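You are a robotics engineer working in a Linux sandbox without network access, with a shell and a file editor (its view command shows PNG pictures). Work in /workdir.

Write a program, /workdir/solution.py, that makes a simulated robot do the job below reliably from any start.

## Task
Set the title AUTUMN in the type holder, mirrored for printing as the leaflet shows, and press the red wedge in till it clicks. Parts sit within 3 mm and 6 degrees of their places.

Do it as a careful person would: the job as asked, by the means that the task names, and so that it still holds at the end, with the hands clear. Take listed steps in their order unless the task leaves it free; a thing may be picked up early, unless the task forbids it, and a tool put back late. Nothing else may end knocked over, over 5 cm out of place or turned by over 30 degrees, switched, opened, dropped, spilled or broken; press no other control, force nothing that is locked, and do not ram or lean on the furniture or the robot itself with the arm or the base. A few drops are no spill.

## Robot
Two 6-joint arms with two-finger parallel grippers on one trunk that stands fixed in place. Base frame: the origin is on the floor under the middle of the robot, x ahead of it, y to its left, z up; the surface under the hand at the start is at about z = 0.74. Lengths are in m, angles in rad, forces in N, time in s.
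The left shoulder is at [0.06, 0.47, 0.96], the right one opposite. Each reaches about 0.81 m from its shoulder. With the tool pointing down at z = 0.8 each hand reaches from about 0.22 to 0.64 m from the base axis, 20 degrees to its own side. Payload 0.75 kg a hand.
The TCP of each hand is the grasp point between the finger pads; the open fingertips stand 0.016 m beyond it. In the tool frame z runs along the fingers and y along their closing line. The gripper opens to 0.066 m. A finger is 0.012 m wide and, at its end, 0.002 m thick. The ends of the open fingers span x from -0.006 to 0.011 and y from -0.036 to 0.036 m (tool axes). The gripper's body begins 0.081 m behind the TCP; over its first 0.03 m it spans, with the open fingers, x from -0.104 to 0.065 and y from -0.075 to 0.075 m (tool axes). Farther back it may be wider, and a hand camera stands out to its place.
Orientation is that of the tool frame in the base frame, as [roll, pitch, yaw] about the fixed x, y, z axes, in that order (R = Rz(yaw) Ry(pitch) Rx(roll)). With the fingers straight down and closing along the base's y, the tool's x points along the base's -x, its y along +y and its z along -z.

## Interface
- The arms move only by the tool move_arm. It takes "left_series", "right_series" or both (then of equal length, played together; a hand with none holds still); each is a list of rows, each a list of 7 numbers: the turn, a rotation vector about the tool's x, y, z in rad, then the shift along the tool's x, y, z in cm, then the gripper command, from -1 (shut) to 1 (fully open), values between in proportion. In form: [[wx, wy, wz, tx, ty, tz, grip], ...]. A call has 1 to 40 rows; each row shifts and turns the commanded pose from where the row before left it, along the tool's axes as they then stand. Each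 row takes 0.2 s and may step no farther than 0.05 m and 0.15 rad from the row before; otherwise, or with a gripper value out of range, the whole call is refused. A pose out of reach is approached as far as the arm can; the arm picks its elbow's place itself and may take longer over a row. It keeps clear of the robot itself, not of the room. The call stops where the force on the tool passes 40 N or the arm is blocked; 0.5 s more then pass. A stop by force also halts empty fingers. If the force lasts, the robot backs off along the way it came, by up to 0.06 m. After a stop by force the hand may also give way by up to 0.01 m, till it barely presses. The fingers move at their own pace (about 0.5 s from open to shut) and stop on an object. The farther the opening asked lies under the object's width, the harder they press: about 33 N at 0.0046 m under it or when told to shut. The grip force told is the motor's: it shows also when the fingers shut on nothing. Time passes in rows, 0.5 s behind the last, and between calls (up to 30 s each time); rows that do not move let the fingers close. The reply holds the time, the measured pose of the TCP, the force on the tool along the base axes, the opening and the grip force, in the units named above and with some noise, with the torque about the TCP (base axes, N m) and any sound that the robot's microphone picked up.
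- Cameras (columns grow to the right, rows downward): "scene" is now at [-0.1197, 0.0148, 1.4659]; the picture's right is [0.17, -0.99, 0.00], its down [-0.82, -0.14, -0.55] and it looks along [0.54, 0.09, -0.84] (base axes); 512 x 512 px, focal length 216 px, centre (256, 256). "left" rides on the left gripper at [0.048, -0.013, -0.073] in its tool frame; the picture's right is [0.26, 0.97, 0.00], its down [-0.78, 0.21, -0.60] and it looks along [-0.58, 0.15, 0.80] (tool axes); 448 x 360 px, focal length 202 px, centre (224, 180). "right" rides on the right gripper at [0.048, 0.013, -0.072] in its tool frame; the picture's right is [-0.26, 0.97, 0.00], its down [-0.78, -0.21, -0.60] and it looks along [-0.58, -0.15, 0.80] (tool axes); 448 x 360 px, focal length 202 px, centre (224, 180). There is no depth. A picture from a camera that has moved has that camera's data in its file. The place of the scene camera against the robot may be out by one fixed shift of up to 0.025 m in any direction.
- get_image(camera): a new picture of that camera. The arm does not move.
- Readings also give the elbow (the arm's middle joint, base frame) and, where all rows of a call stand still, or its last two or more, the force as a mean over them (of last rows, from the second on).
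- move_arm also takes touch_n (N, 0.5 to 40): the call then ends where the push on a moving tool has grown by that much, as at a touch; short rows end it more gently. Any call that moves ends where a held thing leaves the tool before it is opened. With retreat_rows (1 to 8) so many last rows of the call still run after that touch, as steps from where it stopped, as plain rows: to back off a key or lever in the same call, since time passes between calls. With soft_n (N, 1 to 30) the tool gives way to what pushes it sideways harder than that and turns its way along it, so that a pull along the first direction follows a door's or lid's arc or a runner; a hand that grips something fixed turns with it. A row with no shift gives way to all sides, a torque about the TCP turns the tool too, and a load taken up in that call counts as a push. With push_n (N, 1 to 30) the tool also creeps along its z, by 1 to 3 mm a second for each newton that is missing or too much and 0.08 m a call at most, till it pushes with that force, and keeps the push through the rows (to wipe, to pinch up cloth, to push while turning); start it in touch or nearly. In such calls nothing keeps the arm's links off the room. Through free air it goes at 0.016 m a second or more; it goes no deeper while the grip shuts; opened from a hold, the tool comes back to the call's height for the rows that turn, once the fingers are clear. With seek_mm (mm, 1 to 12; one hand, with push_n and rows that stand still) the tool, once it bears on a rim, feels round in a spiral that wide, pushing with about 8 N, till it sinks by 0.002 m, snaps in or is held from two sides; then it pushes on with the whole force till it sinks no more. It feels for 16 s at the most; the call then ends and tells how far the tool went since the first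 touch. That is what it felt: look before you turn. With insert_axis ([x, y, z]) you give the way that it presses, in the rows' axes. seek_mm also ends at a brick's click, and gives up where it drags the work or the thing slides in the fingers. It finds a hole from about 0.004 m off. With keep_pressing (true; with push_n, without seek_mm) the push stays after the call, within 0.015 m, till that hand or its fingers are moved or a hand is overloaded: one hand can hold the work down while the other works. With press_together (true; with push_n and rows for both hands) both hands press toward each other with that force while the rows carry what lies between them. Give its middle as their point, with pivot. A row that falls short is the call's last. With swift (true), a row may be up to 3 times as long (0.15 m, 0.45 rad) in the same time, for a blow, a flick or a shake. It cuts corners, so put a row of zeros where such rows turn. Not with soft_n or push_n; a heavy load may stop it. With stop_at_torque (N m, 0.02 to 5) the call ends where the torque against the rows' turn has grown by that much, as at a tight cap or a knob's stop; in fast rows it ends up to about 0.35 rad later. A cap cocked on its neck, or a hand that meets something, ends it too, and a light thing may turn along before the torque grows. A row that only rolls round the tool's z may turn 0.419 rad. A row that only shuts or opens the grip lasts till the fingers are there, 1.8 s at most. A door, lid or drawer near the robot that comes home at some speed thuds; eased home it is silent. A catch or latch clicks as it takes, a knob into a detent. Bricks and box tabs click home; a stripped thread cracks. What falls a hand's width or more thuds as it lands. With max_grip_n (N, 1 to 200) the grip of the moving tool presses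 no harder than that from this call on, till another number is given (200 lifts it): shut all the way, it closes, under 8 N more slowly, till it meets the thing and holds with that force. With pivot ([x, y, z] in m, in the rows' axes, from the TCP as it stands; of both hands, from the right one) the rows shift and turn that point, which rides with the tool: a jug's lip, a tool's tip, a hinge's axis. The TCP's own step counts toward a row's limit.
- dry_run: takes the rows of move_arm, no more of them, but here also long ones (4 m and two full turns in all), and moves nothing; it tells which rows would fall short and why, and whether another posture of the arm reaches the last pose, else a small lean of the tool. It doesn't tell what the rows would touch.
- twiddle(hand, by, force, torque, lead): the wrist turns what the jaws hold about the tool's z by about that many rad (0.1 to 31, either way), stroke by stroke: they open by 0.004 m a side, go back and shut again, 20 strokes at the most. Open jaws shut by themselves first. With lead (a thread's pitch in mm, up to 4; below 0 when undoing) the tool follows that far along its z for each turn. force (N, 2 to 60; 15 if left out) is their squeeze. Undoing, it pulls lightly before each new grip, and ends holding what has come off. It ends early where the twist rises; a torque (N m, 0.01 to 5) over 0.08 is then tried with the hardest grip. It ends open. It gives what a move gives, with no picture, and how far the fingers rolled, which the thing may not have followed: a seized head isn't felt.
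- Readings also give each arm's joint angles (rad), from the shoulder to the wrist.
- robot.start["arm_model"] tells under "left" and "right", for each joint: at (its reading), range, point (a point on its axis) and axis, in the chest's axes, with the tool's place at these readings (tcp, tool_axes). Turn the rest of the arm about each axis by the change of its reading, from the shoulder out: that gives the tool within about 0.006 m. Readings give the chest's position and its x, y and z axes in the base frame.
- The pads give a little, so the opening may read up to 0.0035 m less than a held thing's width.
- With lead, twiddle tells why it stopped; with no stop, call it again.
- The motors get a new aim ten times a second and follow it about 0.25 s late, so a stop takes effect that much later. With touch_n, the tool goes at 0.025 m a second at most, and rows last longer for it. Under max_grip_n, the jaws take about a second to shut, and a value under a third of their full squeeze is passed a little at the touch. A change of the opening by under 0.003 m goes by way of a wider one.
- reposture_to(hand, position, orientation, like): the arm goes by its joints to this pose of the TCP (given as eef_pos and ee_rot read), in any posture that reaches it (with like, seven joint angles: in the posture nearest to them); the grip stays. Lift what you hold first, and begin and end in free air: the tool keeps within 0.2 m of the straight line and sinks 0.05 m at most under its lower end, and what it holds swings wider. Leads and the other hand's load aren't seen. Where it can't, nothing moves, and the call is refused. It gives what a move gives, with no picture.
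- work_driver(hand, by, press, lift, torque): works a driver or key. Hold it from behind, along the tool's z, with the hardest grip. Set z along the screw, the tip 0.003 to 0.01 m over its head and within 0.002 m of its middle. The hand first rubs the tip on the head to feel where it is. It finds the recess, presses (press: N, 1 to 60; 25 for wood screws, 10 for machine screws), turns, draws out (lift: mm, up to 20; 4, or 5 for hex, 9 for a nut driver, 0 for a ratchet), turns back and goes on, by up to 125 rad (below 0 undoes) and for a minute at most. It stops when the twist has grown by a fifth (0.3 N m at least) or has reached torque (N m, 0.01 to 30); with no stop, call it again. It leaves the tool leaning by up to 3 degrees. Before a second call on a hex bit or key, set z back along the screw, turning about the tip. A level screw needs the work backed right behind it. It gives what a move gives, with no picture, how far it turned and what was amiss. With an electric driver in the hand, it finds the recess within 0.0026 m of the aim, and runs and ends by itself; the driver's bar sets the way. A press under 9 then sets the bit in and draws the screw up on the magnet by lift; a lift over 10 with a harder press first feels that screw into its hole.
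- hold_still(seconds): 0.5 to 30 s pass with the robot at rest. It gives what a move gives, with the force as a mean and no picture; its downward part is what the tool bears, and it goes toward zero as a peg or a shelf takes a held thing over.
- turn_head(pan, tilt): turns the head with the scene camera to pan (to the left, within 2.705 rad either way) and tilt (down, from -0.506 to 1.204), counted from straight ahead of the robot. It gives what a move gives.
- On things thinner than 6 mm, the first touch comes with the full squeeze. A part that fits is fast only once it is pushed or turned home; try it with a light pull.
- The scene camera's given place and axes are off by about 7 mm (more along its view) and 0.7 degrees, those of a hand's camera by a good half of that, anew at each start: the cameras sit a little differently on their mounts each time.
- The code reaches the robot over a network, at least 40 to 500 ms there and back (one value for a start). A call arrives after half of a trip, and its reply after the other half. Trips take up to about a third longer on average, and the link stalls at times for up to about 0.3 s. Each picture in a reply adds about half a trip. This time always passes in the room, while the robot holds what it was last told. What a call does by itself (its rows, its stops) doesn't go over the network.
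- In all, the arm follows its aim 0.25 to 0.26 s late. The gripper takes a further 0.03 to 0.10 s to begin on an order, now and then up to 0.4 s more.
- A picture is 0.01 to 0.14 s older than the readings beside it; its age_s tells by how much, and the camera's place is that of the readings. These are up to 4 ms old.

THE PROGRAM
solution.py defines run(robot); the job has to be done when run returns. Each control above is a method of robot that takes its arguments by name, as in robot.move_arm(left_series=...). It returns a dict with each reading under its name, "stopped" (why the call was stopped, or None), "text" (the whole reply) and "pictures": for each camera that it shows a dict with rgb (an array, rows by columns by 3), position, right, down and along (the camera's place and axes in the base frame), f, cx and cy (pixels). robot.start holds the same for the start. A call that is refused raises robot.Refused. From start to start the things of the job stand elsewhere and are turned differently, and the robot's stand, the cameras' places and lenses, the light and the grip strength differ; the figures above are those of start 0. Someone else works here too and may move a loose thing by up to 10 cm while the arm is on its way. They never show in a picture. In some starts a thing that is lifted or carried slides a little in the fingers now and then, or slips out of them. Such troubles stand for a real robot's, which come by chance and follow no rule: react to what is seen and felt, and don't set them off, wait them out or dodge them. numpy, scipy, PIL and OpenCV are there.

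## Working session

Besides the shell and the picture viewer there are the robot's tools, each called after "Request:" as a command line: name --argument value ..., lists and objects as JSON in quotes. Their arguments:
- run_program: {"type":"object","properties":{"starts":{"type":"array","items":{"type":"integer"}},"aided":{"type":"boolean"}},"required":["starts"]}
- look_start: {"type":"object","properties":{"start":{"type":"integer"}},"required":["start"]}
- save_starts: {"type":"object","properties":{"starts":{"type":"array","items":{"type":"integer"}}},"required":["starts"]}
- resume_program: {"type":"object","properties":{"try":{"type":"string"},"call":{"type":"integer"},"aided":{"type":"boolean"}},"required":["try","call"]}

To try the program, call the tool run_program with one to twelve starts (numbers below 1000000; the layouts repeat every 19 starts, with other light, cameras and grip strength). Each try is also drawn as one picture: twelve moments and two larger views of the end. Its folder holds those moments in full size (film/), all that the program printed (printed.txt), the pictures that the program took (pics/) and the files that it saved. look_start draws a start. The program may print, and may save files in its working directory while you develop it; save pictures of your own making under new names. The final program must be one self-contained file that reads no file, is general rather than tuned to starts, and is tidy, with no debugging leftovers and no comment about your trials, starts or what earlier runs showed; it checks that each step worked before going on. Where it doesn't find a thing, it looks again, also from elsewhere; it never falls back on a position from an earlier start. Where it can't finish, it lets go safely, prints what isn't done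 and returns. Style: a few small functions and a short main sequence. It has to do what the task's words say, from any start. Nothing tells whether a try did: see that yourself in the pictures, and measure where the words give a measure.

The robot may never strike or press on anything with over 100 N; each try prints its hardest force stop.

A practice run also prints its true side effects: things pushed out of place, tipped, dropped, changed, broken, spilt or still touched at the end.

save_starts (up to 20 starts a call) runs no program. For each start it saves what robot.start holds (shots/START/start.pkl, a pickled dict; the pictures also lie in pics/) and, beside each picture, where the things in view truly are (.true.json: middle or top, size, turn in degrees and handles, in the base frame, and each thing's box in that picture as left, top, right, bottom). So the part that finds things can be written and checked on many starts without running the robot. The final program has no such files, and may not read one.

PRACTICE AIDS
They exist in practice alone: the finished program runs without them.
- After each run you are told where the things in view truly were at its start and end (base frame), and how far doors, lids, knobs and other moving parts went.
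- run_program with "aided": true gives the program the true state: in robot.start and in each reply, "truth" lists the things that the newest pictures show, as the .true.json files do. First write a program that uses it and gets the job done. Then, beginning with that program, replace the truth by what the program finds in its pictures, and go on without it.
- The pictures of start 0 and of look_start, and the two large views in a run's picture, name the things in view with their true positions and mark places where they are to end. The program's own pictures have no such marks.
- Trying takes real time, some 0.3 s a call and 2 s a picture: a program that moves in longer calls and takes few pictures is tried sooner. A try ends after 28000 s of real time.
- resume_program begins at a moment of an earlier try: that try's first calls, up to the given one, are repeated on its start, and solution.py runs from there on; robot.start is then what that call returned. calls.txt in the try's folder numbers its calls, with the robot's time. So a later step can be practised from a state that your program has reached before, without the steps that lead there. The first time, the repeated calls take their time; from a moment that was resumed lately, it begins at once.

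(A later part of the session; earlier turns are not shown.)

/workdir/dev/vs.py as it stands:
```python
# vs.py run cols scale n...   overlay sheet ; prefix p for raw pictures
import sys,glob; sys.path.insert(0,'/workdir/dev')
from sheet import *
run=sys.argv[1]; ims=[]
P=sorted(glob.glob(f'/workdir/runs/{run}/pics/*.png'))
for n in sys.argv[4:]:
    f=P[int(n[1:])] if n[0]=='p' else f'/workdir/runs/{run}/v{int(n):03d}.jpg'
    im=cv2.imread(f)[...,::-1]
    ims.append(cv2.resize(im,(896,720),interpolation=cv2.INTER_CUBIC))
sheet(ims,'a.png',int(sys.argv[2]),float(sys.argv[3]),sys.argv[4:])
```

Request:
run_program --starts '[0,3,4,7,8,9,10,13]' --aided true

```text
start 0: the program ran to its end; ended at 524 s after 294 calls; force stops 0; side effects: none; picture: runs/018_start0/film.png
truly, at the start (base frame, m): type holder middle [0.494, -0.007, 0.753], turned -90.0 degrees; letter-a type block middle [0.45, 0.27, 0.752], turned 141.0 degrees; letter-u type block middle [0.356, -0.21, 0.752], turned -26.0 degrees; letter-t type block middle [0.354, -0.146, 0.752], turned -127.0 degrees; letter-u type block middle [0.322, -0.03, 0.752], turned -39.0 degrees; letter-m type block middle [0.486, -0.167, 0.752], turned -175.0 degrees; letter-n type block middle [0.474, 0.183, 0.752], turned 28.0 degrees; locking wedge middle [0.312, 0.091, 0.75], turned 79.0 degrees; stove pillar middle [0.346, -0.281, 0.773], turned -90.0 degrees; stove pillar middle [0.346, -0.327, 0.773], turned -90.0 degrees; letter-w type block middle [0.326, 0.033, 0.752], turned -86.0 degrees; letter-v type block middle [0.381, 0.095, 0.752], turned -95.0 degrees; stove pillar middle [0.346, -0.373, 0.773], turned -90.0 degrees; pillar rack middle [0.346, -0.35, 0.746], turned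 -90.0 degrees; seal handle middle [0.346, -0.419, 0.777], turned -90.0 degrees; tealight middle [0.486, -0.325, 0.747], turned -90.0 degrees
truly, at the end (base frame, m): type holder middle [0.494, -0.007, 0.753], turned -90.0 degrees; letter-a type block middle [0.494, -0.077, 0.766], turned -90.0 degrees; letter-u type block middle [0.495, -0.009, 0.766], turned -90.0 degrees; letter-t type block middle [0.495, -0.031, 0.766], turned -90.0 degrees; letter-u type block middle [0.494, -0.053, 0.766], turned -90.0 degrees; letter-m type block middle [0.494, 0.018, 0.766], turned -90.0 degrees; letter-n type block middle [0.495, 0.047, 0.766], turned -90.0 degrees; locking wedge middle [0.495, 0.069, 0.764], turned -90.0 degrees; seal handle middle [0.346, -0.419, 0.777], turned -90.0 degrees; stove pillar middle [0.346, -0.373, 0.773], turned -90.0 degrees; stove pillar middle [0.346, -0.327, 0.773], turned -90.0 degrees; stove pillar middle [0.346, -0.281, 0.773], turned -90.0 degrees; pillar rack middle [0.346, -0.35, 0.746], turned -90.0 degrees; square seal head middle [0.361, -0.5, 0.75], turned -78.0 degrees; tealight middle [0.486, -0.325, 0.747], turned -90.0 degrees; sealing set board middle [0.466, -0.475, 0.747], turned -90.0 degrees
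!! call 291 ['heard: snap']
latched True row AUTUMNw done: calls 294 looks 60 real 515s

start 3: the program ran to its end; ended at 1466 s after 687 calls; force stops 0; side effects: none; picture: runs/018_start3/film.png
truly, at the start (base frame, m): type holder middle [0.481, -0.049, 0.753], turned -86.0 degrees; letter-a type block middle [0.381, -0.097, 0.752], turned -151.0 degrees; letter-u type block middle [0.5, -0.186, 0.752], turned 62.0 degrees; letter-t type block middle [0.387, -0.197, 0.752], turned 38.0 degrees; letter-u type block middle [0.372, 0.047, 0.752], turned 77.0 degrees; letter-m type block middle [0.302, -0.183, 0.752], turned 33.0 degrees; letter-n type block middle [0.341, 0.11, 0.752], turned -32.0 degrees; locking wedge middle [0.41, 0.169, 0.75], turned 99.0 degrees; letter-v type block middle [0.381, -0.005, 0.752], turned -95.0 degrees; letter-w type block middle [0.326, -0.067, 0.752], turned -86.0 degrees; stove pillar middle [0.346, -0.381, 0.773], turned -90.0 degrees; stove pillar middle [0.346, -0.427, 0.773], turned -90.0 degrees; type leaflet middle [0.644, -0.055, 0.873], turned -88.0 degrees; tealight middle [0.486, -0.425, 0.747], turned -90.0 degrees; stove pillar middle [0.346, -0.473, 0.773], turned -90.0 degrees; pillar rack middle [0.346, -0.45, 0.746], turned -90.0 degrees
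truly, at the end (base frame, m): type holder middle [0.481, -0.049, 0.753], turned -86.0 degrees; letter-a type block middle [0.486, -0.119, 0.766], turned -86.0 degrees; letter-u type block middle [0.483, -0.051, 0.768], turned -86.0 degrees; letter-t type block middle [0.483, -0.073, 0.766], turned -86.0 degrees; letter-u type block middle [0.484, -0.095, 0.766], turned -86.0 degrees; letter-m type block middle [0.479, -0.012, 0.769], turned 98.0 degrees; letter-n type block middle [0.341, 0.11, 0.752], turned -32.0 degrees; locking wedge middle [0.41, 0.169, 0.75], turned 99.0 degrees; stove pillar middle [0.346, -0.381, 0.773], turned -90.0 degrees; stove pillar middle [0.346, -0.427, 0.773], turned -90.0 degrees; stove pillar middle [0.346, -0.473, 0.773], turned -90.0 degrees; pillar rack middle [0.346, -0.45, 0.746], turned -90.0 degrees; seal handle middle [0.346, -0.519, 0.777], turned -90.0 degrees; tealight middle [0.486, -0.425, 0.747], turned -90.0 degrees; square seal head middle [0.361, -0.6, 0.75], turned -78.0 degrees; door lever middle [0.606, 0.411, 1.021], turned to -0.0 degrees (shut 0.0, open 40.0)
truly, parts that move: door lever turns from 0 (shut) to 40 (open) degrees: -0 at the start, -0 to -0 on the way, -0 at the end
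Setback: the part and the holder don't both show where they should.
Setback: the M doesn't show in the holder.
Setback: no M is to be seen.
Setback: no M is to be seen.
Setback: no M is to be seen.
Setback: no M is to be seen.
Setback: no M is to be seen.
Setback: no M is to be seen.
Setback: no M is to be seen.
Setback: no M is to be seen.
latched False row AUTU done: calls 687 looks 259 real 1165s

start 4: the program ran to its end; ended at 492 s after 287 calls; force stops 0; side effects: none; picture: runs/018_start4/film.png
truly, at the start (base frame, m): type holder middle [0.488, 0.013, 0.753], turned -92.0 degrees; letter-a type block middle [0.46, 0.254, 0.752], turned -73.0 degrees; letter-u type block middle [0.373, -0.184, 0.752], turned 81.0 degrees; letter-t type block middle [0.295, 0.18, 0.752], turned 128.0 degrees; letter-u type block middle [0.41, -0.06, 0.752], turned -99.0 degrees; letter-m type block middle [0.47, 0.167, 0.752], turned 31.0 degrees; letter-n type block middle [0.401, 0.257, 0.752], turned -11.0 degrees; locking wedge middle [0.32, -0.064, 0.75], turned 62.0 degrees; stove pillar middle [0.346, -0.281, 0.773], turned -90.0 degrees; letter-w type block middle [0.326, 0.033, 0.752], turned -86.0 degrees; stove pillar middle [0.346, -0.327, 0.773], turned -90.0 degrees; letter-v type block middle [0.381, 0.095, 0.752], turned -95.0 degrees; stove pillar middle [0.346, -0.373, 0.773], turned -90.0 degrees; pillar rack middle [0.346, -0.35, 0.746], turned -90.0 degrees; tealight middle [0.486, -0.325, 0.747], turned -90.0 degrees; seal handle middle [0.346, -0.419, 0.777], turned -90.0 degrees
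truly, at the end (base frame, m): type holder middle [0.487, 0.012, 0.753], turned -92.0 degrees; letter-a type block middle [0.485, -0.058, 0.766], turned -92.0 degrees; letter-u type block middle [0.487, 0.01, 0.766], turned -92.0 degrees; letter-t type block middle [0.486, -0.012, 0.766], turned -92.0 degrees; letter-u type block middle [0.486, -0.034, 0.766], turned -92.0 degrees; letter-m type block middle [0.488, 0.037, 0.766], turned -92.0 degrees; letter-n type block middle [0.489, 0.066, 0.766], turned -92.0 degrees; locking wedge middle [0.49, 0.088, 0.764], turned 88.0 degrees; seal handle middle [0.346, -0.419, 0.777], turned -90.0 degrees; stove pillar middle [0.346, -0.373, 0.773], turned -90.0 degrees; stove pillar middle [0.346, -0.327, 0.773], turned -90.0 degrees; stove pillar middle [0.346, -0.281, 0.773], turned -90.0 degrees; pillar rack middle [0.346, -0.35, 0.746], turned -90.0 degrees; square seal head middle [0.361, -0.5, 0.75], turned -78.0 degrees; tealight middle [0.486, -0.325, 0.747], turned -90.0 degrees; sealing set board middle [0.466, -0.475, 0.747], turned -90.0 degrees
truly, parts that move: door lever turns from 0 (shut) to 40 (open) degrees: -0 at the start, -0 to -0 on the way, -0 at the end
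!! call 284 ['heard: snap']
latched True row AUTUMNw done: calls 287 looks 62 real 483s

start 7: the program ran to its end; ended at 588 s after 284 calls; force stops 0; side effects: none; picture: runs/018_start7/film.png
truly, at the start (base frame, m): type holder middle [0.477, 0.039, 0.753], turned -103.0 degrees; letter-a type block middle [0.296, 0.1, 0.752], turned -161.0 degrees; letter-u type block middle [0.474, -0.196, 0.752], turned -35.0 degrees; letter-t type block middle [0.472, -0.12, 0.752], turned -102.0 degrees; letter-u type block middle [0.36, -0.105, 0.752], turned 43.0 degrees; letter-m type block middle [0.304, -0.043, 0.752], turned -38.0 degrees; letter-n type block middle [0.379, 0.023, 0.752], turned -48.0 degrees; locking wedge middle [0.442, 0.193, 0.75], turned -93.0 degrees; stove pillar middle [0.346, -0.281, 0.773], turned -90.0 degrees; stove pillar middle [0.346, -0.327, 0.773], turned -90.0 degrees; stove pillar middle [0.346, -0.373, 0.773], turned -90.0 degrees; tealight middle [0.486, -0.325, 0.747], turned -90.0 degrees; pillar rack middle [0.346, -0.35, 0.746], turned -90.0 degrees; letter-w type block middle [0.326, 0.033, 0.752], turned -86.0 degrees; letter-v type block middle [0.381, 0.095, 0.752], turned -95.0 degrees; seal handle middle [0.346, -0.419, 0.777], turned -90.0 degrees
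truly, at the end (base frame, m): type holder middle [0.476, 0.039, 0.753], turned -103.0 degrees; letter-a type block middle [0.46, -0.029, 0.766], turned -104.0 degrees; letter-u type block middle [0.476, 0.037, 0.766], turned -103.0 degrees; letter-t type block middle [0.471, 0.016, 0.766], turned -103.0 degrees; letter-u type block middle [0.466, -0.006, 0.766], turned -103.0 degrees; letter-m type block middle [0.482, 0.064, 0.766], turned -103.0 degrees; letter-n type block middle [0.489, 0.092, 0.766], turned -103.0 degrees; locking wedge middle [0.494, 0.113, 0.764], turned 77.0 degrees; stove pillar middle [0.346, -0.373, 0.773], turned -90.0 degrees; seal handle middle [0.346, -0.419, 0.777], turned -90.0 degrees; stove pillar middle [0.346, -0.327, 0.773], turned -90.0 degrees; stove pillar middle [0.346, -0.281, 0.773], turned -90.0 degrees; pillar rack middle [0.346, -0.35, 0.746], turned -90.0 degrees; square seal head middle [0.361, -0.5, 0.75], turned -78.0 degrees; tealight middle [0.486, -0.325, 0.747], turned -90.0 degrees; sealing set board middle [0.466, -0.475, 0.747], turned -90.0 degrees
truly, parts that move: door lever turns from 0 (shut) to 40 (open) degrees: -0 at the start, -0 to -0 on the way, -0 at the end
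!! call 281 ['heard: snap']
latched True row AUTUMNw done: calls 284 looks 67 real 539s

start 8: the program ran to its end; ended at 714 s after 354 calls; force stops 0; side effects: none; picture: runs/018_start8/film.png
truly, at the start (base frame, m): type holder middle [0.479, -0.117, 0.753], turned -99.0 degrees; letter-a type block middle [0.294, 0.111, 0.752], turned -6.0 degrees; letter-u type block middle [0.33, -0.254, 0.752], turned -68.0 degrees; letter-t type block middle [0.392, 0.037, 0.752], turned 29.0 degrees; letter-u type block middle [0.462, 0.084, 0.752], turned 126.0 degrees; letter-m type block middle [0.436, -0.313, 0.752], turned 16.0 degrees; letter-n type block middle [0.343, 0.03, 0.752], turned 1.0 degrees; locking wedge middle [0.42, 0.117, 0.75], turned -174.0 degrees; letter-v type block middle [0.381, -0.055, 0.752], turned -95.0 degrees; letter-w type block middle [0.326, -0.117, 0.752], turned -86.0 degrees; stove pillar middle [0.346, -0.431, 0.773], turned -90.0 degrees; stove pillar middle [0.346, -0.477, 0.773], turned -90.0 degrees; stove pillar middle [0.346, -0.523, 0.773], turned -90.0 degrees; tealight middle [0.486, -0.475, 0.747], turned -90.0 degrees; pillar rack middle [0.346, -0.5, 0.746], turned -90.0 degrees; type leaflet middle [0.645, -0.095, 0.873], turned -90.0 degrees
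truly, at the end (base frame, m): type holder middle [0.479, -0.117, 0.753], turned -99.0 degrees; letter-a type block middle [0.468, -0.187, 0.766], turned -99.0 degrees; letter-u type block middle [0.472, -0.163, 0.766], turned -99.0 degrees; letter-t type block middle [0.475, -0.141, 0.766], turned -99.0 degrees; letter-u type block middle [0.478, -0.12, 0.77], turned -99.0 degrees; letter-m type block middle [0.483, -0.093, 0.766], turned -99.0 degrees; letter-n type block middle [0.487, -0.064, 0.766], turned -99.0 degrees; locking wedge middle [0.491, -0.042, 0.764], turned 82.0 degrees; stove pillar middle [0.346, -0.431, 0.773], turned -90.0 degrees; stove pillar middle [0.346, -0.477, 0.773], turned -90.0 degrees; stove pillar middle [0.346, -0.523, 0.773], turned -90.0 degrees; pillar rack middle [0.346, -0.5, 0.746], turned -90.0 degrees; seal handle middle [0.346, -0.569, 0.777], turned -90.0 degrees; tealight middle [0.486, -0.475, 0.747], turned -90.0 degrees; letter-w type block middle [0.326, -0.117, 0.752], turned -86.0 degrees; door lever middle [0.606, 0.361, 1.021], turned to -0.0 degrees (shut 0.0, open 40.0)
truly, parts that move: door lever turns from 0 (shut) to 40 (open) degrees: -0 at the start, -0 to -0 on the way, -0 at the end; door turns from 0 (shut) to 100 (open) degrees: 0 at the start, 0 to 0 on the way, 0 at the end
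!! call 351 ['heard: snap']
latched True row AUTUMNw done: calls 354 looks 78 real 609s

start 9: the program ran to its end; ended at 897 s after 355 calls; force stops 0; side effects: none; picture: runs/018_start9/film.png
truly, at the start (base frame, m): type holder middle [0.476, 0.064, 0.753], turned -75.0 degrees; letter-a type block middle [0.381, 0.027, 0.752], turned -50.0 degrees; letter-u type block middle [0.306, -0.113, 0.752], turned -17.0 degrees; letter-t type block middle [0.411, -0.125, 0.752], turned -36.0 degrees; letter-u type block middle [0.441, 0.201, 0.752], turned 75.0 degrees; letter-m type block middle [0.461, -0.088, 0.752], turned -3.0 degrees; letter-n type block middle [0.379, 0.238, 0.752], turned -166.0 degrees; locking wedge middle [0.451, 0.263, 0.75], turned 173.0 degrees; letter-w type block middle [0.326, 0.033, 0.752], turned -86.0 degrees; letter-v type block middle [0.381, 0.095, 0.752], turned -95.0 degrees; stove pillar middle [0.346, -0.281, 0.773], turned -90.0 degrees; door lever middle [0.606, 0.512, 1.021], turned to -0.0 degrees (shut 0.0, open 40.0); stove pillar middle [0.346, -0.327, 0.773], turned -90.0 degrees; type leaflet middle [0.645, 0.055, 0.873], turned -90.0 degrees; pillar rack middle [0.346, -0.35, 0.746], turned -90.0 degrees; stove pillar middle [0.346, -0.373, 0.773], turned -90.0 degrees
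truly, at the end (base frame, m): type holder middle [0.476, 0.064, 0.753], turned -75.0 degrees; letter-a type block middle [0.486, -0.025, 0.779], turned -75.0 degrees; letter-u type block middle [0.306, -0.113, 0.752], turned -17.0 degrees; letter-t type block middle [0.411, -0.125, 0.752], turned -36.0 degrees; letter-u type block middle [0.441, 0.201, 0.752], turned 75.0 degrees; letter-m type block middle [0.461, -0.088, 0.752], turned -3.0 degrees; letter-n type block middle [0.379, 0.238, 0.752], turned -166.0 degrees; locking wedge middle [0.451, 0.263, 0.75], turned 173.0 degrees; seal handle middle [0.346, -0.419, 0.777], turned -90.0 degrees; stove pillar middle [0.346, -0.373, 0.773], turned -90.0 degrees; stove pillar middle [0.346, -0.327, 0.773], turned -90.0 degrees; stove pillar middle [0.346, -0.281, 0.773], turned -90.0 degrees; pillar rack middle [0.346, -0.35, 0.746], turned -90.0 degrees; square seal head middle [0.361, -0.5, 0.75], turned -78.0 degrees; sealing set board middle [0.466, -0.475, 0.747], turned -90.0 degrees; tealight middle [0.486, -0.325, 0.747], turned -90.0 degrees
truly, parts that move: door lever turns from 0 (shut) to 40 (open) degrees: -0 at the start, -0 to -0 on the way, -0 at the end
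Setback: no hand can take the A.
Setback: no hand can take the A.
Setback: no hand can take the A.
Setback: no hand can take the A.
latched False row  done: calls 355 looks 135 real 760s

start 10: the program ran to its end; ended at 763 s after 376 calls; force stops 0; side effects: none; picture: runs/018_start10/film.png
truly, at the start (base frame, m): type holder middle [0.511, -0.025, 0.753], turned -89.0 degrees; letter-a type block middle [0.485, 0.223, 0.752], turned 70.0 degrees; letter-u type block middle [0.471, 0.162, 0.752], turned -15.0 degrees; letter-t type block middle [0.361, 0.261, 0.752], turned -69.0 degrees; letter-u type block middle [0.535, 0.248, 0.752], turned -169.0 degrees; letter-m type block middle [0.51, -0.19, 0.752], turned -176.0 degrees; letter-n type block middle [0.41, 0.146, 0.752], turned 121.0 degrees; locking wedge middle [0.415, -0.058, 0.75], turned -173.0 degrees; letter-w type block middle [0.376, 0.033, 0.752], turned -86.0 degrees; letter-v type block middle [0.431, 0.095, 0.752], turned -95.0 degrees; stove pillar middle [0.396, -0.281, 0.773], turned -90.0 degrees; stove pillar middle [0.396, -0.327, 0.773], turned -90.0 degrees; door lever middle [0.656, 0.511, 1.021], turned to -0.0 degrees (shut 0.0, open 40.0); stove pillar middle [0.396, -0.373, 0.773], turned -90.0 degrees; pillar rack middle [0.396, -0.35, 0.746], turned -90.0 degrees
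truly, at the end (base frame, m): type holder middle [0.511, -0.025, 0.753], turned -89.0 degrees; letter-a type block middle [0.512, -0.095, 0.766], turned -89.0 degrees; letter-u type block middle [0.512, -0.071, 0.766], turned -89.0 degrees; letter-t type block middle [0.512, -0.049, 0.766], turned -89.0 degrees; letter-u type block middle [0.512, -0.027, 0.766], turned -89.0 degrees; letter-m type block middle [0.511, 0.0, 0.766], turned -89.0 degrees; letter-n type block middle [0.511, 0.029, 0.766], turned -89.0 degrees; locking wedge middle [0.51, 0.051, 0.764], turned 91.0 degrees; seal handle middle [0.396, -0.419, 0.777], turned -90.0 degrees; stove pillar middle [0.396, -0.373, 0.773], turned -90.0 degrees; stove pillar middle [0.396, -0.327, 0.773], turned -90.0 degrees; pillar rack middle [0.396, -0.35, 0.746], turned -90.0 degrees; square seal head middle [0.411, -0.5, 0.75], turned -78.0 degrees; melting spoon middle [0.376, -0.614, 0.748], turned -90.0 degrees; sealing set board middle [0.516, -0.475, 0.747], turned -90.0 degrees; tealight middle [0.536, -0.325, 0.747], turned -90.0 degrees
truly, parts that move: door lever turns from 0 (shut) to 40 (open) degrees: -0 at the start, -0 to -0 on the way, -0 at the end
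!! call 373 ['heard: snap']
latched True row AUTUMNw done: calls 376 looks 78 real 660s

start 13: the program ran to its end; ended at 503 s after 267 calls; force stops 0; side effects: none; picture: runs/018_start13/film.png
truly, at the start (base frame, m): type holder middle [0.475, -0.003, 0.753], turned 72.0 degrees; letter-a type block middle [0.325, 0.179, 0.752], turned 103.0 degrees; letter-u type block middle [0.45, -0.168, 0.752], turned 151.0 degrees; letter-t type block middle [0.364, 0.126, 0.752], turned 51.0 degrees; letter-u type block middle [0.315, 0.072, 0.752], turned 121.0 degrees; letter-m type block middle [0.45, -0.257, 0.752], turned 23.0 degrees; letter-n type block middle [0.43, 0.139, 0.752], turned 165.0 degrees; locking wedge middle [0.363, -0.167, 0.75], turned 161.0 degrees; letter-v type block middle [0.381, -0.005, 0.752], turned -95.0 degrees; letter-w type block middle [0.326, -0.067, 0.752], turned -86.0 degrees; stove pillar middle [0.346, -0.381, 0.773], turned -90.0 degrees; type leaflet middle [0.645, -0.045, 0.873], turned -90.0 degrees; stove pillar middle [0.346, -0.427, 0.773], turned -90.0 degrees; tealight middle [0.486, -0.425, 0.747], turned -90.0 degrees; stove pillar middle [0.346, -0.473, 0.773], turned -90.0 degrees; pillar rack middle [0.346, -0.45, 0.746], turned -90.0 degrees
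truly, at the end (base frame, m): type holder middle [0.475, -0.003, 0.753], turned 72.0 degrees; letter-a type block middle [0.496, 0.064, 0.766], turned 72.0 degrees; letter-u type block middle [0.476, -0.001, 0.766], turned 72.0 degrees; letter-t type block middle [0.483, 0.02, 0.766], turned 72.0 degrees; letter-u type block middle [0.49, 0.041, 0.766], turned 72.0 degrees; letter-m type block middle [0.468, -0.026, 0.766], turned 72.0 degrees; letter-n type block middle [0.458, -0.054, 0.766], turned 72.0 degrees; locking wedge middle [0.452, -0.075, 0.764], turned 72.0 degrees; stove pillar middle [0.346, -0.381, 0.773], turned -90.0 degrees; stove pillar middle [0.346, -0.427, 0.773], turned -90.0 degrees; stove pillar middle [0.346, -0.473, 0.773], turned -90.0 degrees; pillar rack middle [0.346, -0.45, 0.746], turned -90.0 degrees; seal handle middle [0.346, -0.519, 0.777], turned -90.0 degrees; tealight middle [0.486, -0.425, 0.747], turned -90.0 degrees; square seal head middle [0.361, -0.6, 0.75], turned -78.0 degrees; door lever middle [0.606, 0.412, 1.021], turned to -0.0 degrees (shut 0.0, open 40.0)
truly, parts that move: door lever turns from 0 (shut) to 40 (open) degrees: -0 at the start, -0 to -0 on the way, -0 at the end
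!! call 264 ['heard: snap']
latched True row AUTUMNw done: calls 267 looks 56 real 488s
```

```bash
cd /workdir; grep -v "follow ask" runs/018_start9/trace.txt | head -75 | cut -c1-230
```

```text
> survey call 0  
  look 0 call 3 l 2.8s W+1.00/87 N+0.97/86 U+0.96/74 wedge+1.00/25 holder+1.00/109 jump [-0.7 -0.5 -2.5 -0.2 0.2 -0.1]
  look 1 call 5 l 3.9s W+1.00/48 N+1.00/86 U+1.00/76 wedge+1.00/25 A+1.00/77 V+0.98/50 M+0.96/84 holder+0.92/133 jump [0.2 0.3 -0.4 -0.1 0.1 0.1]
  look 2 call 7 l 1.7s N+1.00/86 U+1.00/76 wedge+1.00/35 holder+0.98/249 jump [-0.1 -0.3 0.6 -0.0 0.1 -0.0]
  look 3 call 10 r 3.3s U+1.00/64 A+1.00/77 jump [0.7 1.1 -1.0 2.5 0.2 0.1]
  look 4 call 12 r 1.8s W-0.31/32 V-0.11/48 A+1.00/77 T+0.99/60 holder+0.69/111 jump [-3.8 2.9 -1.9 1.2 0.2 -0.4]
  look 5 call 14 r 1.4s T+1.00/26 M+0.97/98 holder-0.48/123 jump [0.0 1.6 -0.9 0.1 -0.4 0.3]
> plan call 14   
> pick call 14  A right lean 25 open 46
  look 6 call 16 r 1.1s W-0.41/85 A+0.86/72 T+0.98/46 M+0.96/76 V+0.97/62 W+0.99/93 holder-0.41/86 jump [4.5 3.9 2.7 0.6 -0.9 -0.0]
    settle 3  from [-5.9 5.0 8.9 -0.7 -1.3 0.4] to [0.7 0.2 -0.1 -1.4 -0.0 1.0] F [-1.1, 1.1, 1.5]
    settle 2  from [0.7 0.2 19.9 -1.4 -0.0 1.0] to [0.5 -0.9 0.1 -0.3 0.4 -0.2] F [-7.3, -7.4, 0.7]
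  look 7 call 22 r 0.5s W-0.14/67 A+0.85/71 T-1.00/8 M-0.87/14 V+0.94/45 W+0.99/81 holder+0.87/38 jump [1.0 0.9 2.1 0.4 -0.0 -0.0]
    settle 1  from [0.6 -0.8 -1.4 -0.6 0.4 -0.1] to [0.5 0.6 0.7 -0.2 0.5 0.5] F [-7.4, -7.4, 0.8]
> set_part call 24  A 
  look 8 call 26 r 0.5s W-0.17/70 U+0.92/64 A+0.81/77 M+1.00/26 W+0.98/34 holder+0.64/91 jump [-1.6 1.1 -1.1 -0.0 -0.1 0.4] | held in holder [73.0 1.7 48.8 -0.4 1.7 -0.7] in hand [1.7 -0.2 -1.6 -0.1 1.8 0.1]
    settle 2  from [6.1 1.7 7.8 -0.4 1.7 -0.7] to [0.4 0.7 0.3 0.7 0.3 -0.2] F [-11.6, -8.7, 1.2]
    settle 3  from [0.4 0.7 14.0 0.7 0.3 -0.2] to [-0.4 0.6 1.5 0.4 0.7 -0.3] F [-8.4, -8.0, 5.1]
  look 9 call 32 r 0.9s W-0.16/20 U-1.00/10 A+0.86/77 M-0.93/20 W-1.00/10 holder-0.24/93 jump [-0.0 -0.0 0.0 0.0 -0.0 0.0] | held in holder [66.4 0.5 28.8 0.4 0.8 -0.5] in hand [1.8 -0.2 -1.6 -0.1 1.9 0.3]
    settle 6 FAIL from [-0.5 0.5 3.5 0.4 0.8 -0.5] to [-1.6 1.4 2.6 0.7 0.2 -0.4] F [7.8, 4.9, 15.9]
    settle 3 FAIL from [-1.6 1.4 8.6 0.7 0.2 -0.4] to [-1.5 2.2 0.4 0.8 -0.3 -0.0] F [-8.0, -6.2, 22.6]
  look 10 call 42 r 0.3s W-0.24/8 U-1.00/8 A-0.46/70 M-1.00/13 holder-0.27/92 jump [0.0 -0.0 0.0 0.0 0.0 0.0] | held in holder [65.5 2.2 19.7 0.8 -0.3 -0.0] in hand [1.8 -0.2 -1.6 -0.1 1.9 0.3]
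    settle 4 FAIL from [-5.5 2.2 3.7 0.8 -0.3 -0.0] to [-0.6 -2.3 0.1 -0.2 -0.7 0.1] F [4.7, 3.9, 27.5]
  look 11 call 50 r 0.5s W-0.16/26 U+0.98/38 A-0.41/68 M+0.93/46 W-1.00/11 holder-0.30/103 jump [0.5 0.3 0.3 -0.0 0.1 0.1]
> check_seat call 50  A 
> look_at call 50    
  look 12 call 52 r 0.5s W-0.31/20 U-1.00/12 A-0.84/65 T+1.00/26 M+0.91/98 holder-0.36/84 jump [0.6 -0.1 0.2 -0.0 0.1 0.0]
> look_at call 52    
  look 13 call 54 r 1.1s W-0.27/93 U-0.28/73 U-1.00/9 A+0.86/65 M+0.97/78 W+0.98/71 holder-0.54/214 jump [0.6 -1.5 1.2 0.1 -0.4 0.3]
> pick call 54  A right lean 25 open 46
  look 14 call 57 r 0.4s W-0.17/93 U+0.88/50 A+0.84/67 M+0.97/65 V-1.00/10 W+1.00/75 holder-0.33/122 jump [-0.9 0.2 0.3 0.1 -0.1 0.1]
    settle 2  from [0.1 1.7 10.9 0.3 -0.1 0.1] to [0.7 0.4 -2.3 -0.4 -0.2 -0.0] F [-4.3, -2.6, 1.6]
    settle 1  from [-0.2 0.4 17.6 -0.4 -0.2 -0.0] to [-0.5 -0.4 0.9 -0.7 0.0 0.3] F [-5.4, -3.8, 2.6]
  look 15 call 61 r 0.6s W-0.14/29 U-1.00/12 A+0.87/77 M+0.94/50 W-1.00/11 holder-0.24/97 jump [0.1 0.5 -0.0 -0.0 -0.0 -0.0]
    settle 0  from [-0.5 0.2 1.0 -0.4 -0.2 0.3] to [-0.5 0.2 1.0 -0.4 -0.2 0.3] F [-5.4, -3.8, 2.6]
> set_part call 62  A 
  look 16 call 64 r 0.4s W-0.22/62 U+0.94/53 A+0.88/77 M+0.95/36 W+0.95/26 holder+0.69/87 jump [-0.1 0.3 -0.8 -0.1 0.1 0.2] | held in holder [73.4 3.0 44.7 -0.2 0.3 -0.5] in hand [0.2 -0.1 -0.4 0.0 0.1 0.3]
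    settle 1  from [6.4 3.0 3.7 -0.2 0.3 -0.5] to [1.4 0.7 0.9 -0.3 -0.3 -0.1] F [-4.7, -3.8, 1.7]
    settle 6 FAIL from [1.4 0.7 14.6 -0.3 -0.3 -0.1] to [-1.0 -0.4 2.4 -0.1 0.3 -0.0] F [-4.3, -2.8, 9.9]
  look 17 call 72 r 0.6s W-0.22/28 U-1.00/12 A+0.85/77 M+0.91/42 W-1.00/13 holder-0.23/95 jump [0.2 -0.0 0.2 -0.0 0.0 0.0] | held in holder [65.7 -0.5 29.6 -0.0 0.3 -0.2] in hand [0.1 -0.2 -0.3 -0.1 0.2 0.4]
    settle 6 FAIL from [-1.2 -0.5 4.3 -0.0 0.3 -0.2] to [-1.4 0.1 3.0 0.3 -0.5 0.3] F [-0.9, 0.2, 19.0]
    settle 3 FAIL from [-1.4 0.1 9.0 0.3 -0.5 0.3] to [-0.6 0.7 -0.5 0.3 -0.4 0.2] F [-7.8, -5.0, 22.6]
  look 18 call 82 r 0.3s W-0.24/16 U-1.00/7 A-0.51/77 M+1.00/35 W-1.00/9 holder-0.29/85 jump [0.1 -0.1 -0.0 -0.0 -0.0 -0.0] | held in holder [66.3 0.6 18.9 0.3 -0.4 0.2] in hand [0.1 -0.2 -0.3 -0.1 0.2 0.4]
    settle 4 FAIL from [-4.7 0.6 2.9 0.3 -0.4 0.2] to [-3.4 -0.1 2.5 0.5 -0.3 0.2] F [5.8, 10.0, 26.3]
  look 19 call 90 r 0.5s W-0.24/51 U+0.97/45 A-0.48/67 M+0.95/68 W-1.00/19 holder-0.34/123 jump [-0.1 0.2 0.2 -0.0 0.1 -0.1]
> check_seat call 90  A 
> look_at call 90    
  look 20 call 92 r 0.5s W-0.15/28 A-0.79/65 T+1.00/51 M+0.92/98 W-1.00/6 holder-0.25/77 jump [0.1 -0.2 0.2 0.0 -0.0 0.1]
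> look_at call 92    
  look 21 call 94 r 1.5s W-0.28/81 U-0.29/50 A+0.89/65 M+0.98/92 W+0.97/71 holder+0.70/199 jump [0.4 -1.4 2.0 -0.8 -0.9 0.1]
> pick call 94  A right lean 25 open 46
  look 22 call 97 r 1.4s W-0.24/93 A-0.27/65 M+0.96/77 V+1.00/53 W+0.99/78 holder+0.70/140 jump [-0.7 0.5 0.6 0.1 -0.3 0.1]
> search call 98  A
> look_at call 98    
  look 23 call 101 l 1.1s N+1.00/86 U-1.00/13 wedge+1.00/34 jump [-4.0 2.9 0.8 0.2 -0.6 0.4]
> look_at call 101    
  look 24 call 103 l 1.5s W+1.00/48 U+0.99/76 T+1.00/72 M+0.99/98 V-0.54/13 W-0.12/70 V+0.99/56 holder-0.62/64 jump [2.5 -1.1 0.5 0.2 -0.1 -0.2]
> look_at call 103    
  look 25 call 105 l 0.3s N+1.00/74 U+1.00/36 wedge+0.89/28 jump [-0.7 -0.1 1.1 -0.1 -0.1 0.1]
> look_at call 105    
  look 26 call 107 l 0.4s N+1.00/57 U+1.00/74 wedge+1.00/35 V-0.00/11 holder-0.15/54 jump [0.3 -0.2 0.0 0.2 0.1 -0.0]
> look_at call 107    
  look 27 call 109 l 0.9s W+0.99/81 N+1.00/86 V-0.00/20 W-0.18/73 V-1.00/12 holder-0.89/17 jump [0.7 0.5 0.4 -0.1 -0.2 0.1]
> look_at call 109    
  look 28 call 111 l 0.4s W+1.00/84 U+1.00/76 T-1.00/7 M-1.00/10 V-0.00/20 W-0.19/79 V+1.00/21 jump [0.8 0.8 0.4 -0.2 -0.1 0.0]
> survey call 111  
  look 29 call 113 l 0.8s W+0.98/66 U+1.00/72 U+1.00/76 V-0.11/50 W-0.25/81 V+0.97/50 holder-0.50/219 jump [0.3 0.6 -0.8 -0.1 0.2 -0.0]
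  look 30 call 115 l 0.5s W+1.00/70 N+1.00/86 U+1.00/76 wedge+1.00/25 U+1.00/76 T+0.96/35 W-0.18/73 V+0.98/50 holder-0.34/205 jump [0.0 -0.1 -0.3 0.1 0.2 0.0]
  look 31 call 117 l 0.7s N+1.00/33 U+1.00/72 wedge+1.00/35 T+1.00/22 M+0.97/98 A+0.80/57 holder+0.92/247 jump [-0.6 0.2 0.4 -0.0 0.2 -0.1]
  look 32 call 120 r 1.7s W-0.21/81 T-0.21/57 M-0.29/94 W+0.93/78 V-0.25/29 A-0.21/60 U+0.98/64 T+0.93/57 M+0.80/95 wedge+0.77/25 holder-0.38/61 jump [0.6 -0.3 -0.4 0.1 0.3 -0.2]
  look 33 call 122 r 1.5s W-0.25/83 N-0.26/71 U-0.35/15 T-0.13/57 M-0.26/90 W+0.99/72 V+0.93/62 A-0.18/57 U+1.00/41 T+0.97/56 M+0.89/80 holder-0.50/78 jump [0.2 -0.1 -0.6 -0.1 0.1 -0.1]
  look 34 call 124 r 1.1s U-0.32/14 T+0.98/39 A-0.21/56 T+0.97/56 M+0.96/83 holder-0.50/233 jump [-0.1 0.3 -0.6 -0.1 0.0 0.1]
> plan call 124   
> pick call 124  A right lean 10 open 39
  look 35 call 126 r 0.5s T-1.00/6 A-0.05/60 U-1.00/9 T-1.00/6 M+1.00/38 holder-0.21/75 jump [0.3 0.4 0.3 -0.1 0.1 0.1]
```

```bash
cd /workdir; python dev/vs.py 018_start9 3 0.55 1 2 3 4 5 6; python dev/t18.py 018_start9; python dev/t20.py 018_start9 0 1 2 3 4 5 6 7 8 9 2>&1 | cut -c1-260
```

```text
018_start9 69
0 left cam err [ 0.6 -6.2 -0.1] [0.2 0.3 0.4] joints [-0.8 -0.1 -0.3  3.4  1.2  0.7] base [ 3.2 -0.3  1.7  0.   0.  -0. ] wob [-0. -0. -0. -0.  0. -0.] mount [-0.  -0.5 -0.   0.1 -0.1  0.1]
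        holder[ 0 -5]
       holder doubt [6.6 3.3 2.5 0.7 1.  0.6]
1 left cam err [ 0.7 -4.6  2.9] [-0.2  0.2  0.3] joints [-0.9 -0.  -0.3  3.5  1.4  0.5] base [ 4.4 -0.9  3.7  0.   0.1 -0. ] wob [-0.   0.  -0.2 -0.  -0.  -0.1] mount [-0.  -0.5 -0.1  0.1 -0.1  0.1]
        W[ 1 -5] N[ 0 -3] U[ 0 -3] wedge[-1 -3] holder[ 0 -5]
       holder doubt [1.7 1.8 1.3 0.4 0.5 0.4]
2 left cam err [-0.5 -5.1  2.2] [0.3 0.1 0.1] joints [-0.9 -0.  -0.3  3.4  1.5  0.5] base [ 4.5 -1.   3.9  0.   0.1 -0. ] wob [ 0.1  0.1 -0.1 -0.   0.  -0. ] mount [-0.  -0.5 -0.1  0.2 -0.1  0.1]
        W[ 0 -6] N[ 0 -3] U[ 0 -3] wedge[ 0 -2] A[ 0 -6] V[ 0 -5] M[ 2 -7] holder[ 0 -5]
       holder doubt [1.6 1.5 1.1 0.4 0.4 0.4]
3 right cam err None None joints [0. 0. 0. 0. 0. 0.] base [0. 0. 0. 0. 0. 0.] wob [0. 0. 0. 0. 0. 0.] mount [ 0.3 -4.6 -4.8  0.1  0.2  0.1]
        W[ 0 -6] N[-1 -3] U[ 0 -3] wedge[ 0 -2] A[ 0 -6] V[ 0 -5] M[ 2 -6] holder[ 0 -5]
       holder doubt [19.2 18.5 14.8  2.6  2.6  2.7]
4 right cam err None None joints [ 0.3  0.2 -0.3 -0.9  1.9  0.7] base [ 1.8  4.4  1.1 -0.1  0.   0. ] wob [-0.   0.1 -0.   0.1  0.   0. ] mount [ 0.4 -4.6 -4.8  0.1  0.1  0.1]
        W[ 0 -6] N[-1 -3] U[ 0 -3] wedge[ 0 -2] V[ 0 -5] M[ 2 -6] U[-5 20] A[-3 25] holder[ 0 -5]
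       holder doubt [5.4 5.2 2.7 0.7 0.8 1.8]
5 right cam err None None joints [ 0.6  0.3 -0.6 -1.6  2.9  0.8] base [ 4.4  7.9  2.4 -0.1  0.   0. ] wob [-0.1  0.1 -0.   0.1  0.   0. ] mount [ 0.5 -4.6 -4.8  0.1  0.   0.1]
        W[-1 -6] N[-1 -3] U[ 0 -4] wedge[ 0 -3] V[-1 -6] U[-3 19] A[-3 24] T[-1 20] holder[-1 -6]
       holder doubt [3.4 2.4 2.2 0.5 0.5 0.6]
6 right cam err None None joints [ 0.8  0.3 -0.7 -2.   3.2  1.4] base [ 4.6  8.6  2.1 -0.1  0.   0. ] wob [-0.  0.  0.  0. -0.  0.] mount [ 0.5 -4.6 -4.8  0.1  0.   0.1]
        W[-1 -6] N[-1 -3] U[ 0 -4] wedge[ 0 -3] V[-1 -6] U[-3 19] A[-3 24] T[-2 19] M[-1 20] holder[-1 -6]
       holder doubt [3.2 2.9 2.1 0.6 0.6 0.6]
7 right cam err None None joints [ 0.9 -0.1 -0.4 -2.8  3.9  1.9] base [ 5.9 14.7  0.6 -0.2  0.1  0.1] wob [ 0.4  0.7  0.6  0.  -0.1 -0.1] mount [ 0.5 -4.6 -4.8  0.1  0.   0.1]
        W[-1 -7] N[-2 -4] U[-1 -5] wedge[-1 -4] U[-3 19] A[-3 21] T[-2 19] M[ 0 19] V[-3 22] W[-3 21] holder[-1 -7]
       holder doubt [2.4 1.4 1.  0.4 0.3 0.5]
8 right cam err None None joints [ 1.   0.  -0.6 -2.8  4.   1.9] base [ 6.2 15.7  0.5 -0.2  0.1  0.1] wob [-0.   0.5  0.8  0.1 -0.  -0. ] mount [ 0.5 -4.6 -4.8  0.1  0.   0.1]
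        W[-1 -9] N[-2 -6] U[-1 -6] wedge[-1 -5] U[-3 21] T[-2 21] M[-1 21] V[-4 24] W[-4 22] holder[-1 -8]
       holder doubt [1.5 1.3 0.9 0.4 0.4 0.4]
9 right cam err None None joints [ 1.   0.1 -0.6 -2.8  3.9  2. ] base [ 5.8 13.9  1.3 -0.1  0.1  0.1] wob [-0.1  0.9  0.5  0.1 -0.1  0.2] mount [ 0.5 -4.7 -4.8  0.1  0.   0.1]
        W[-1 -8] N[-1 -5] U[-1 -5] wedge[-1 -4] U[-3 19] T[-2 20] M[ 0 20] V[-3 23] W[-4 22] holder[-1 -7]
       holder doubt [0.7 0.7 0.8 0.3 0.3 0.3]
```

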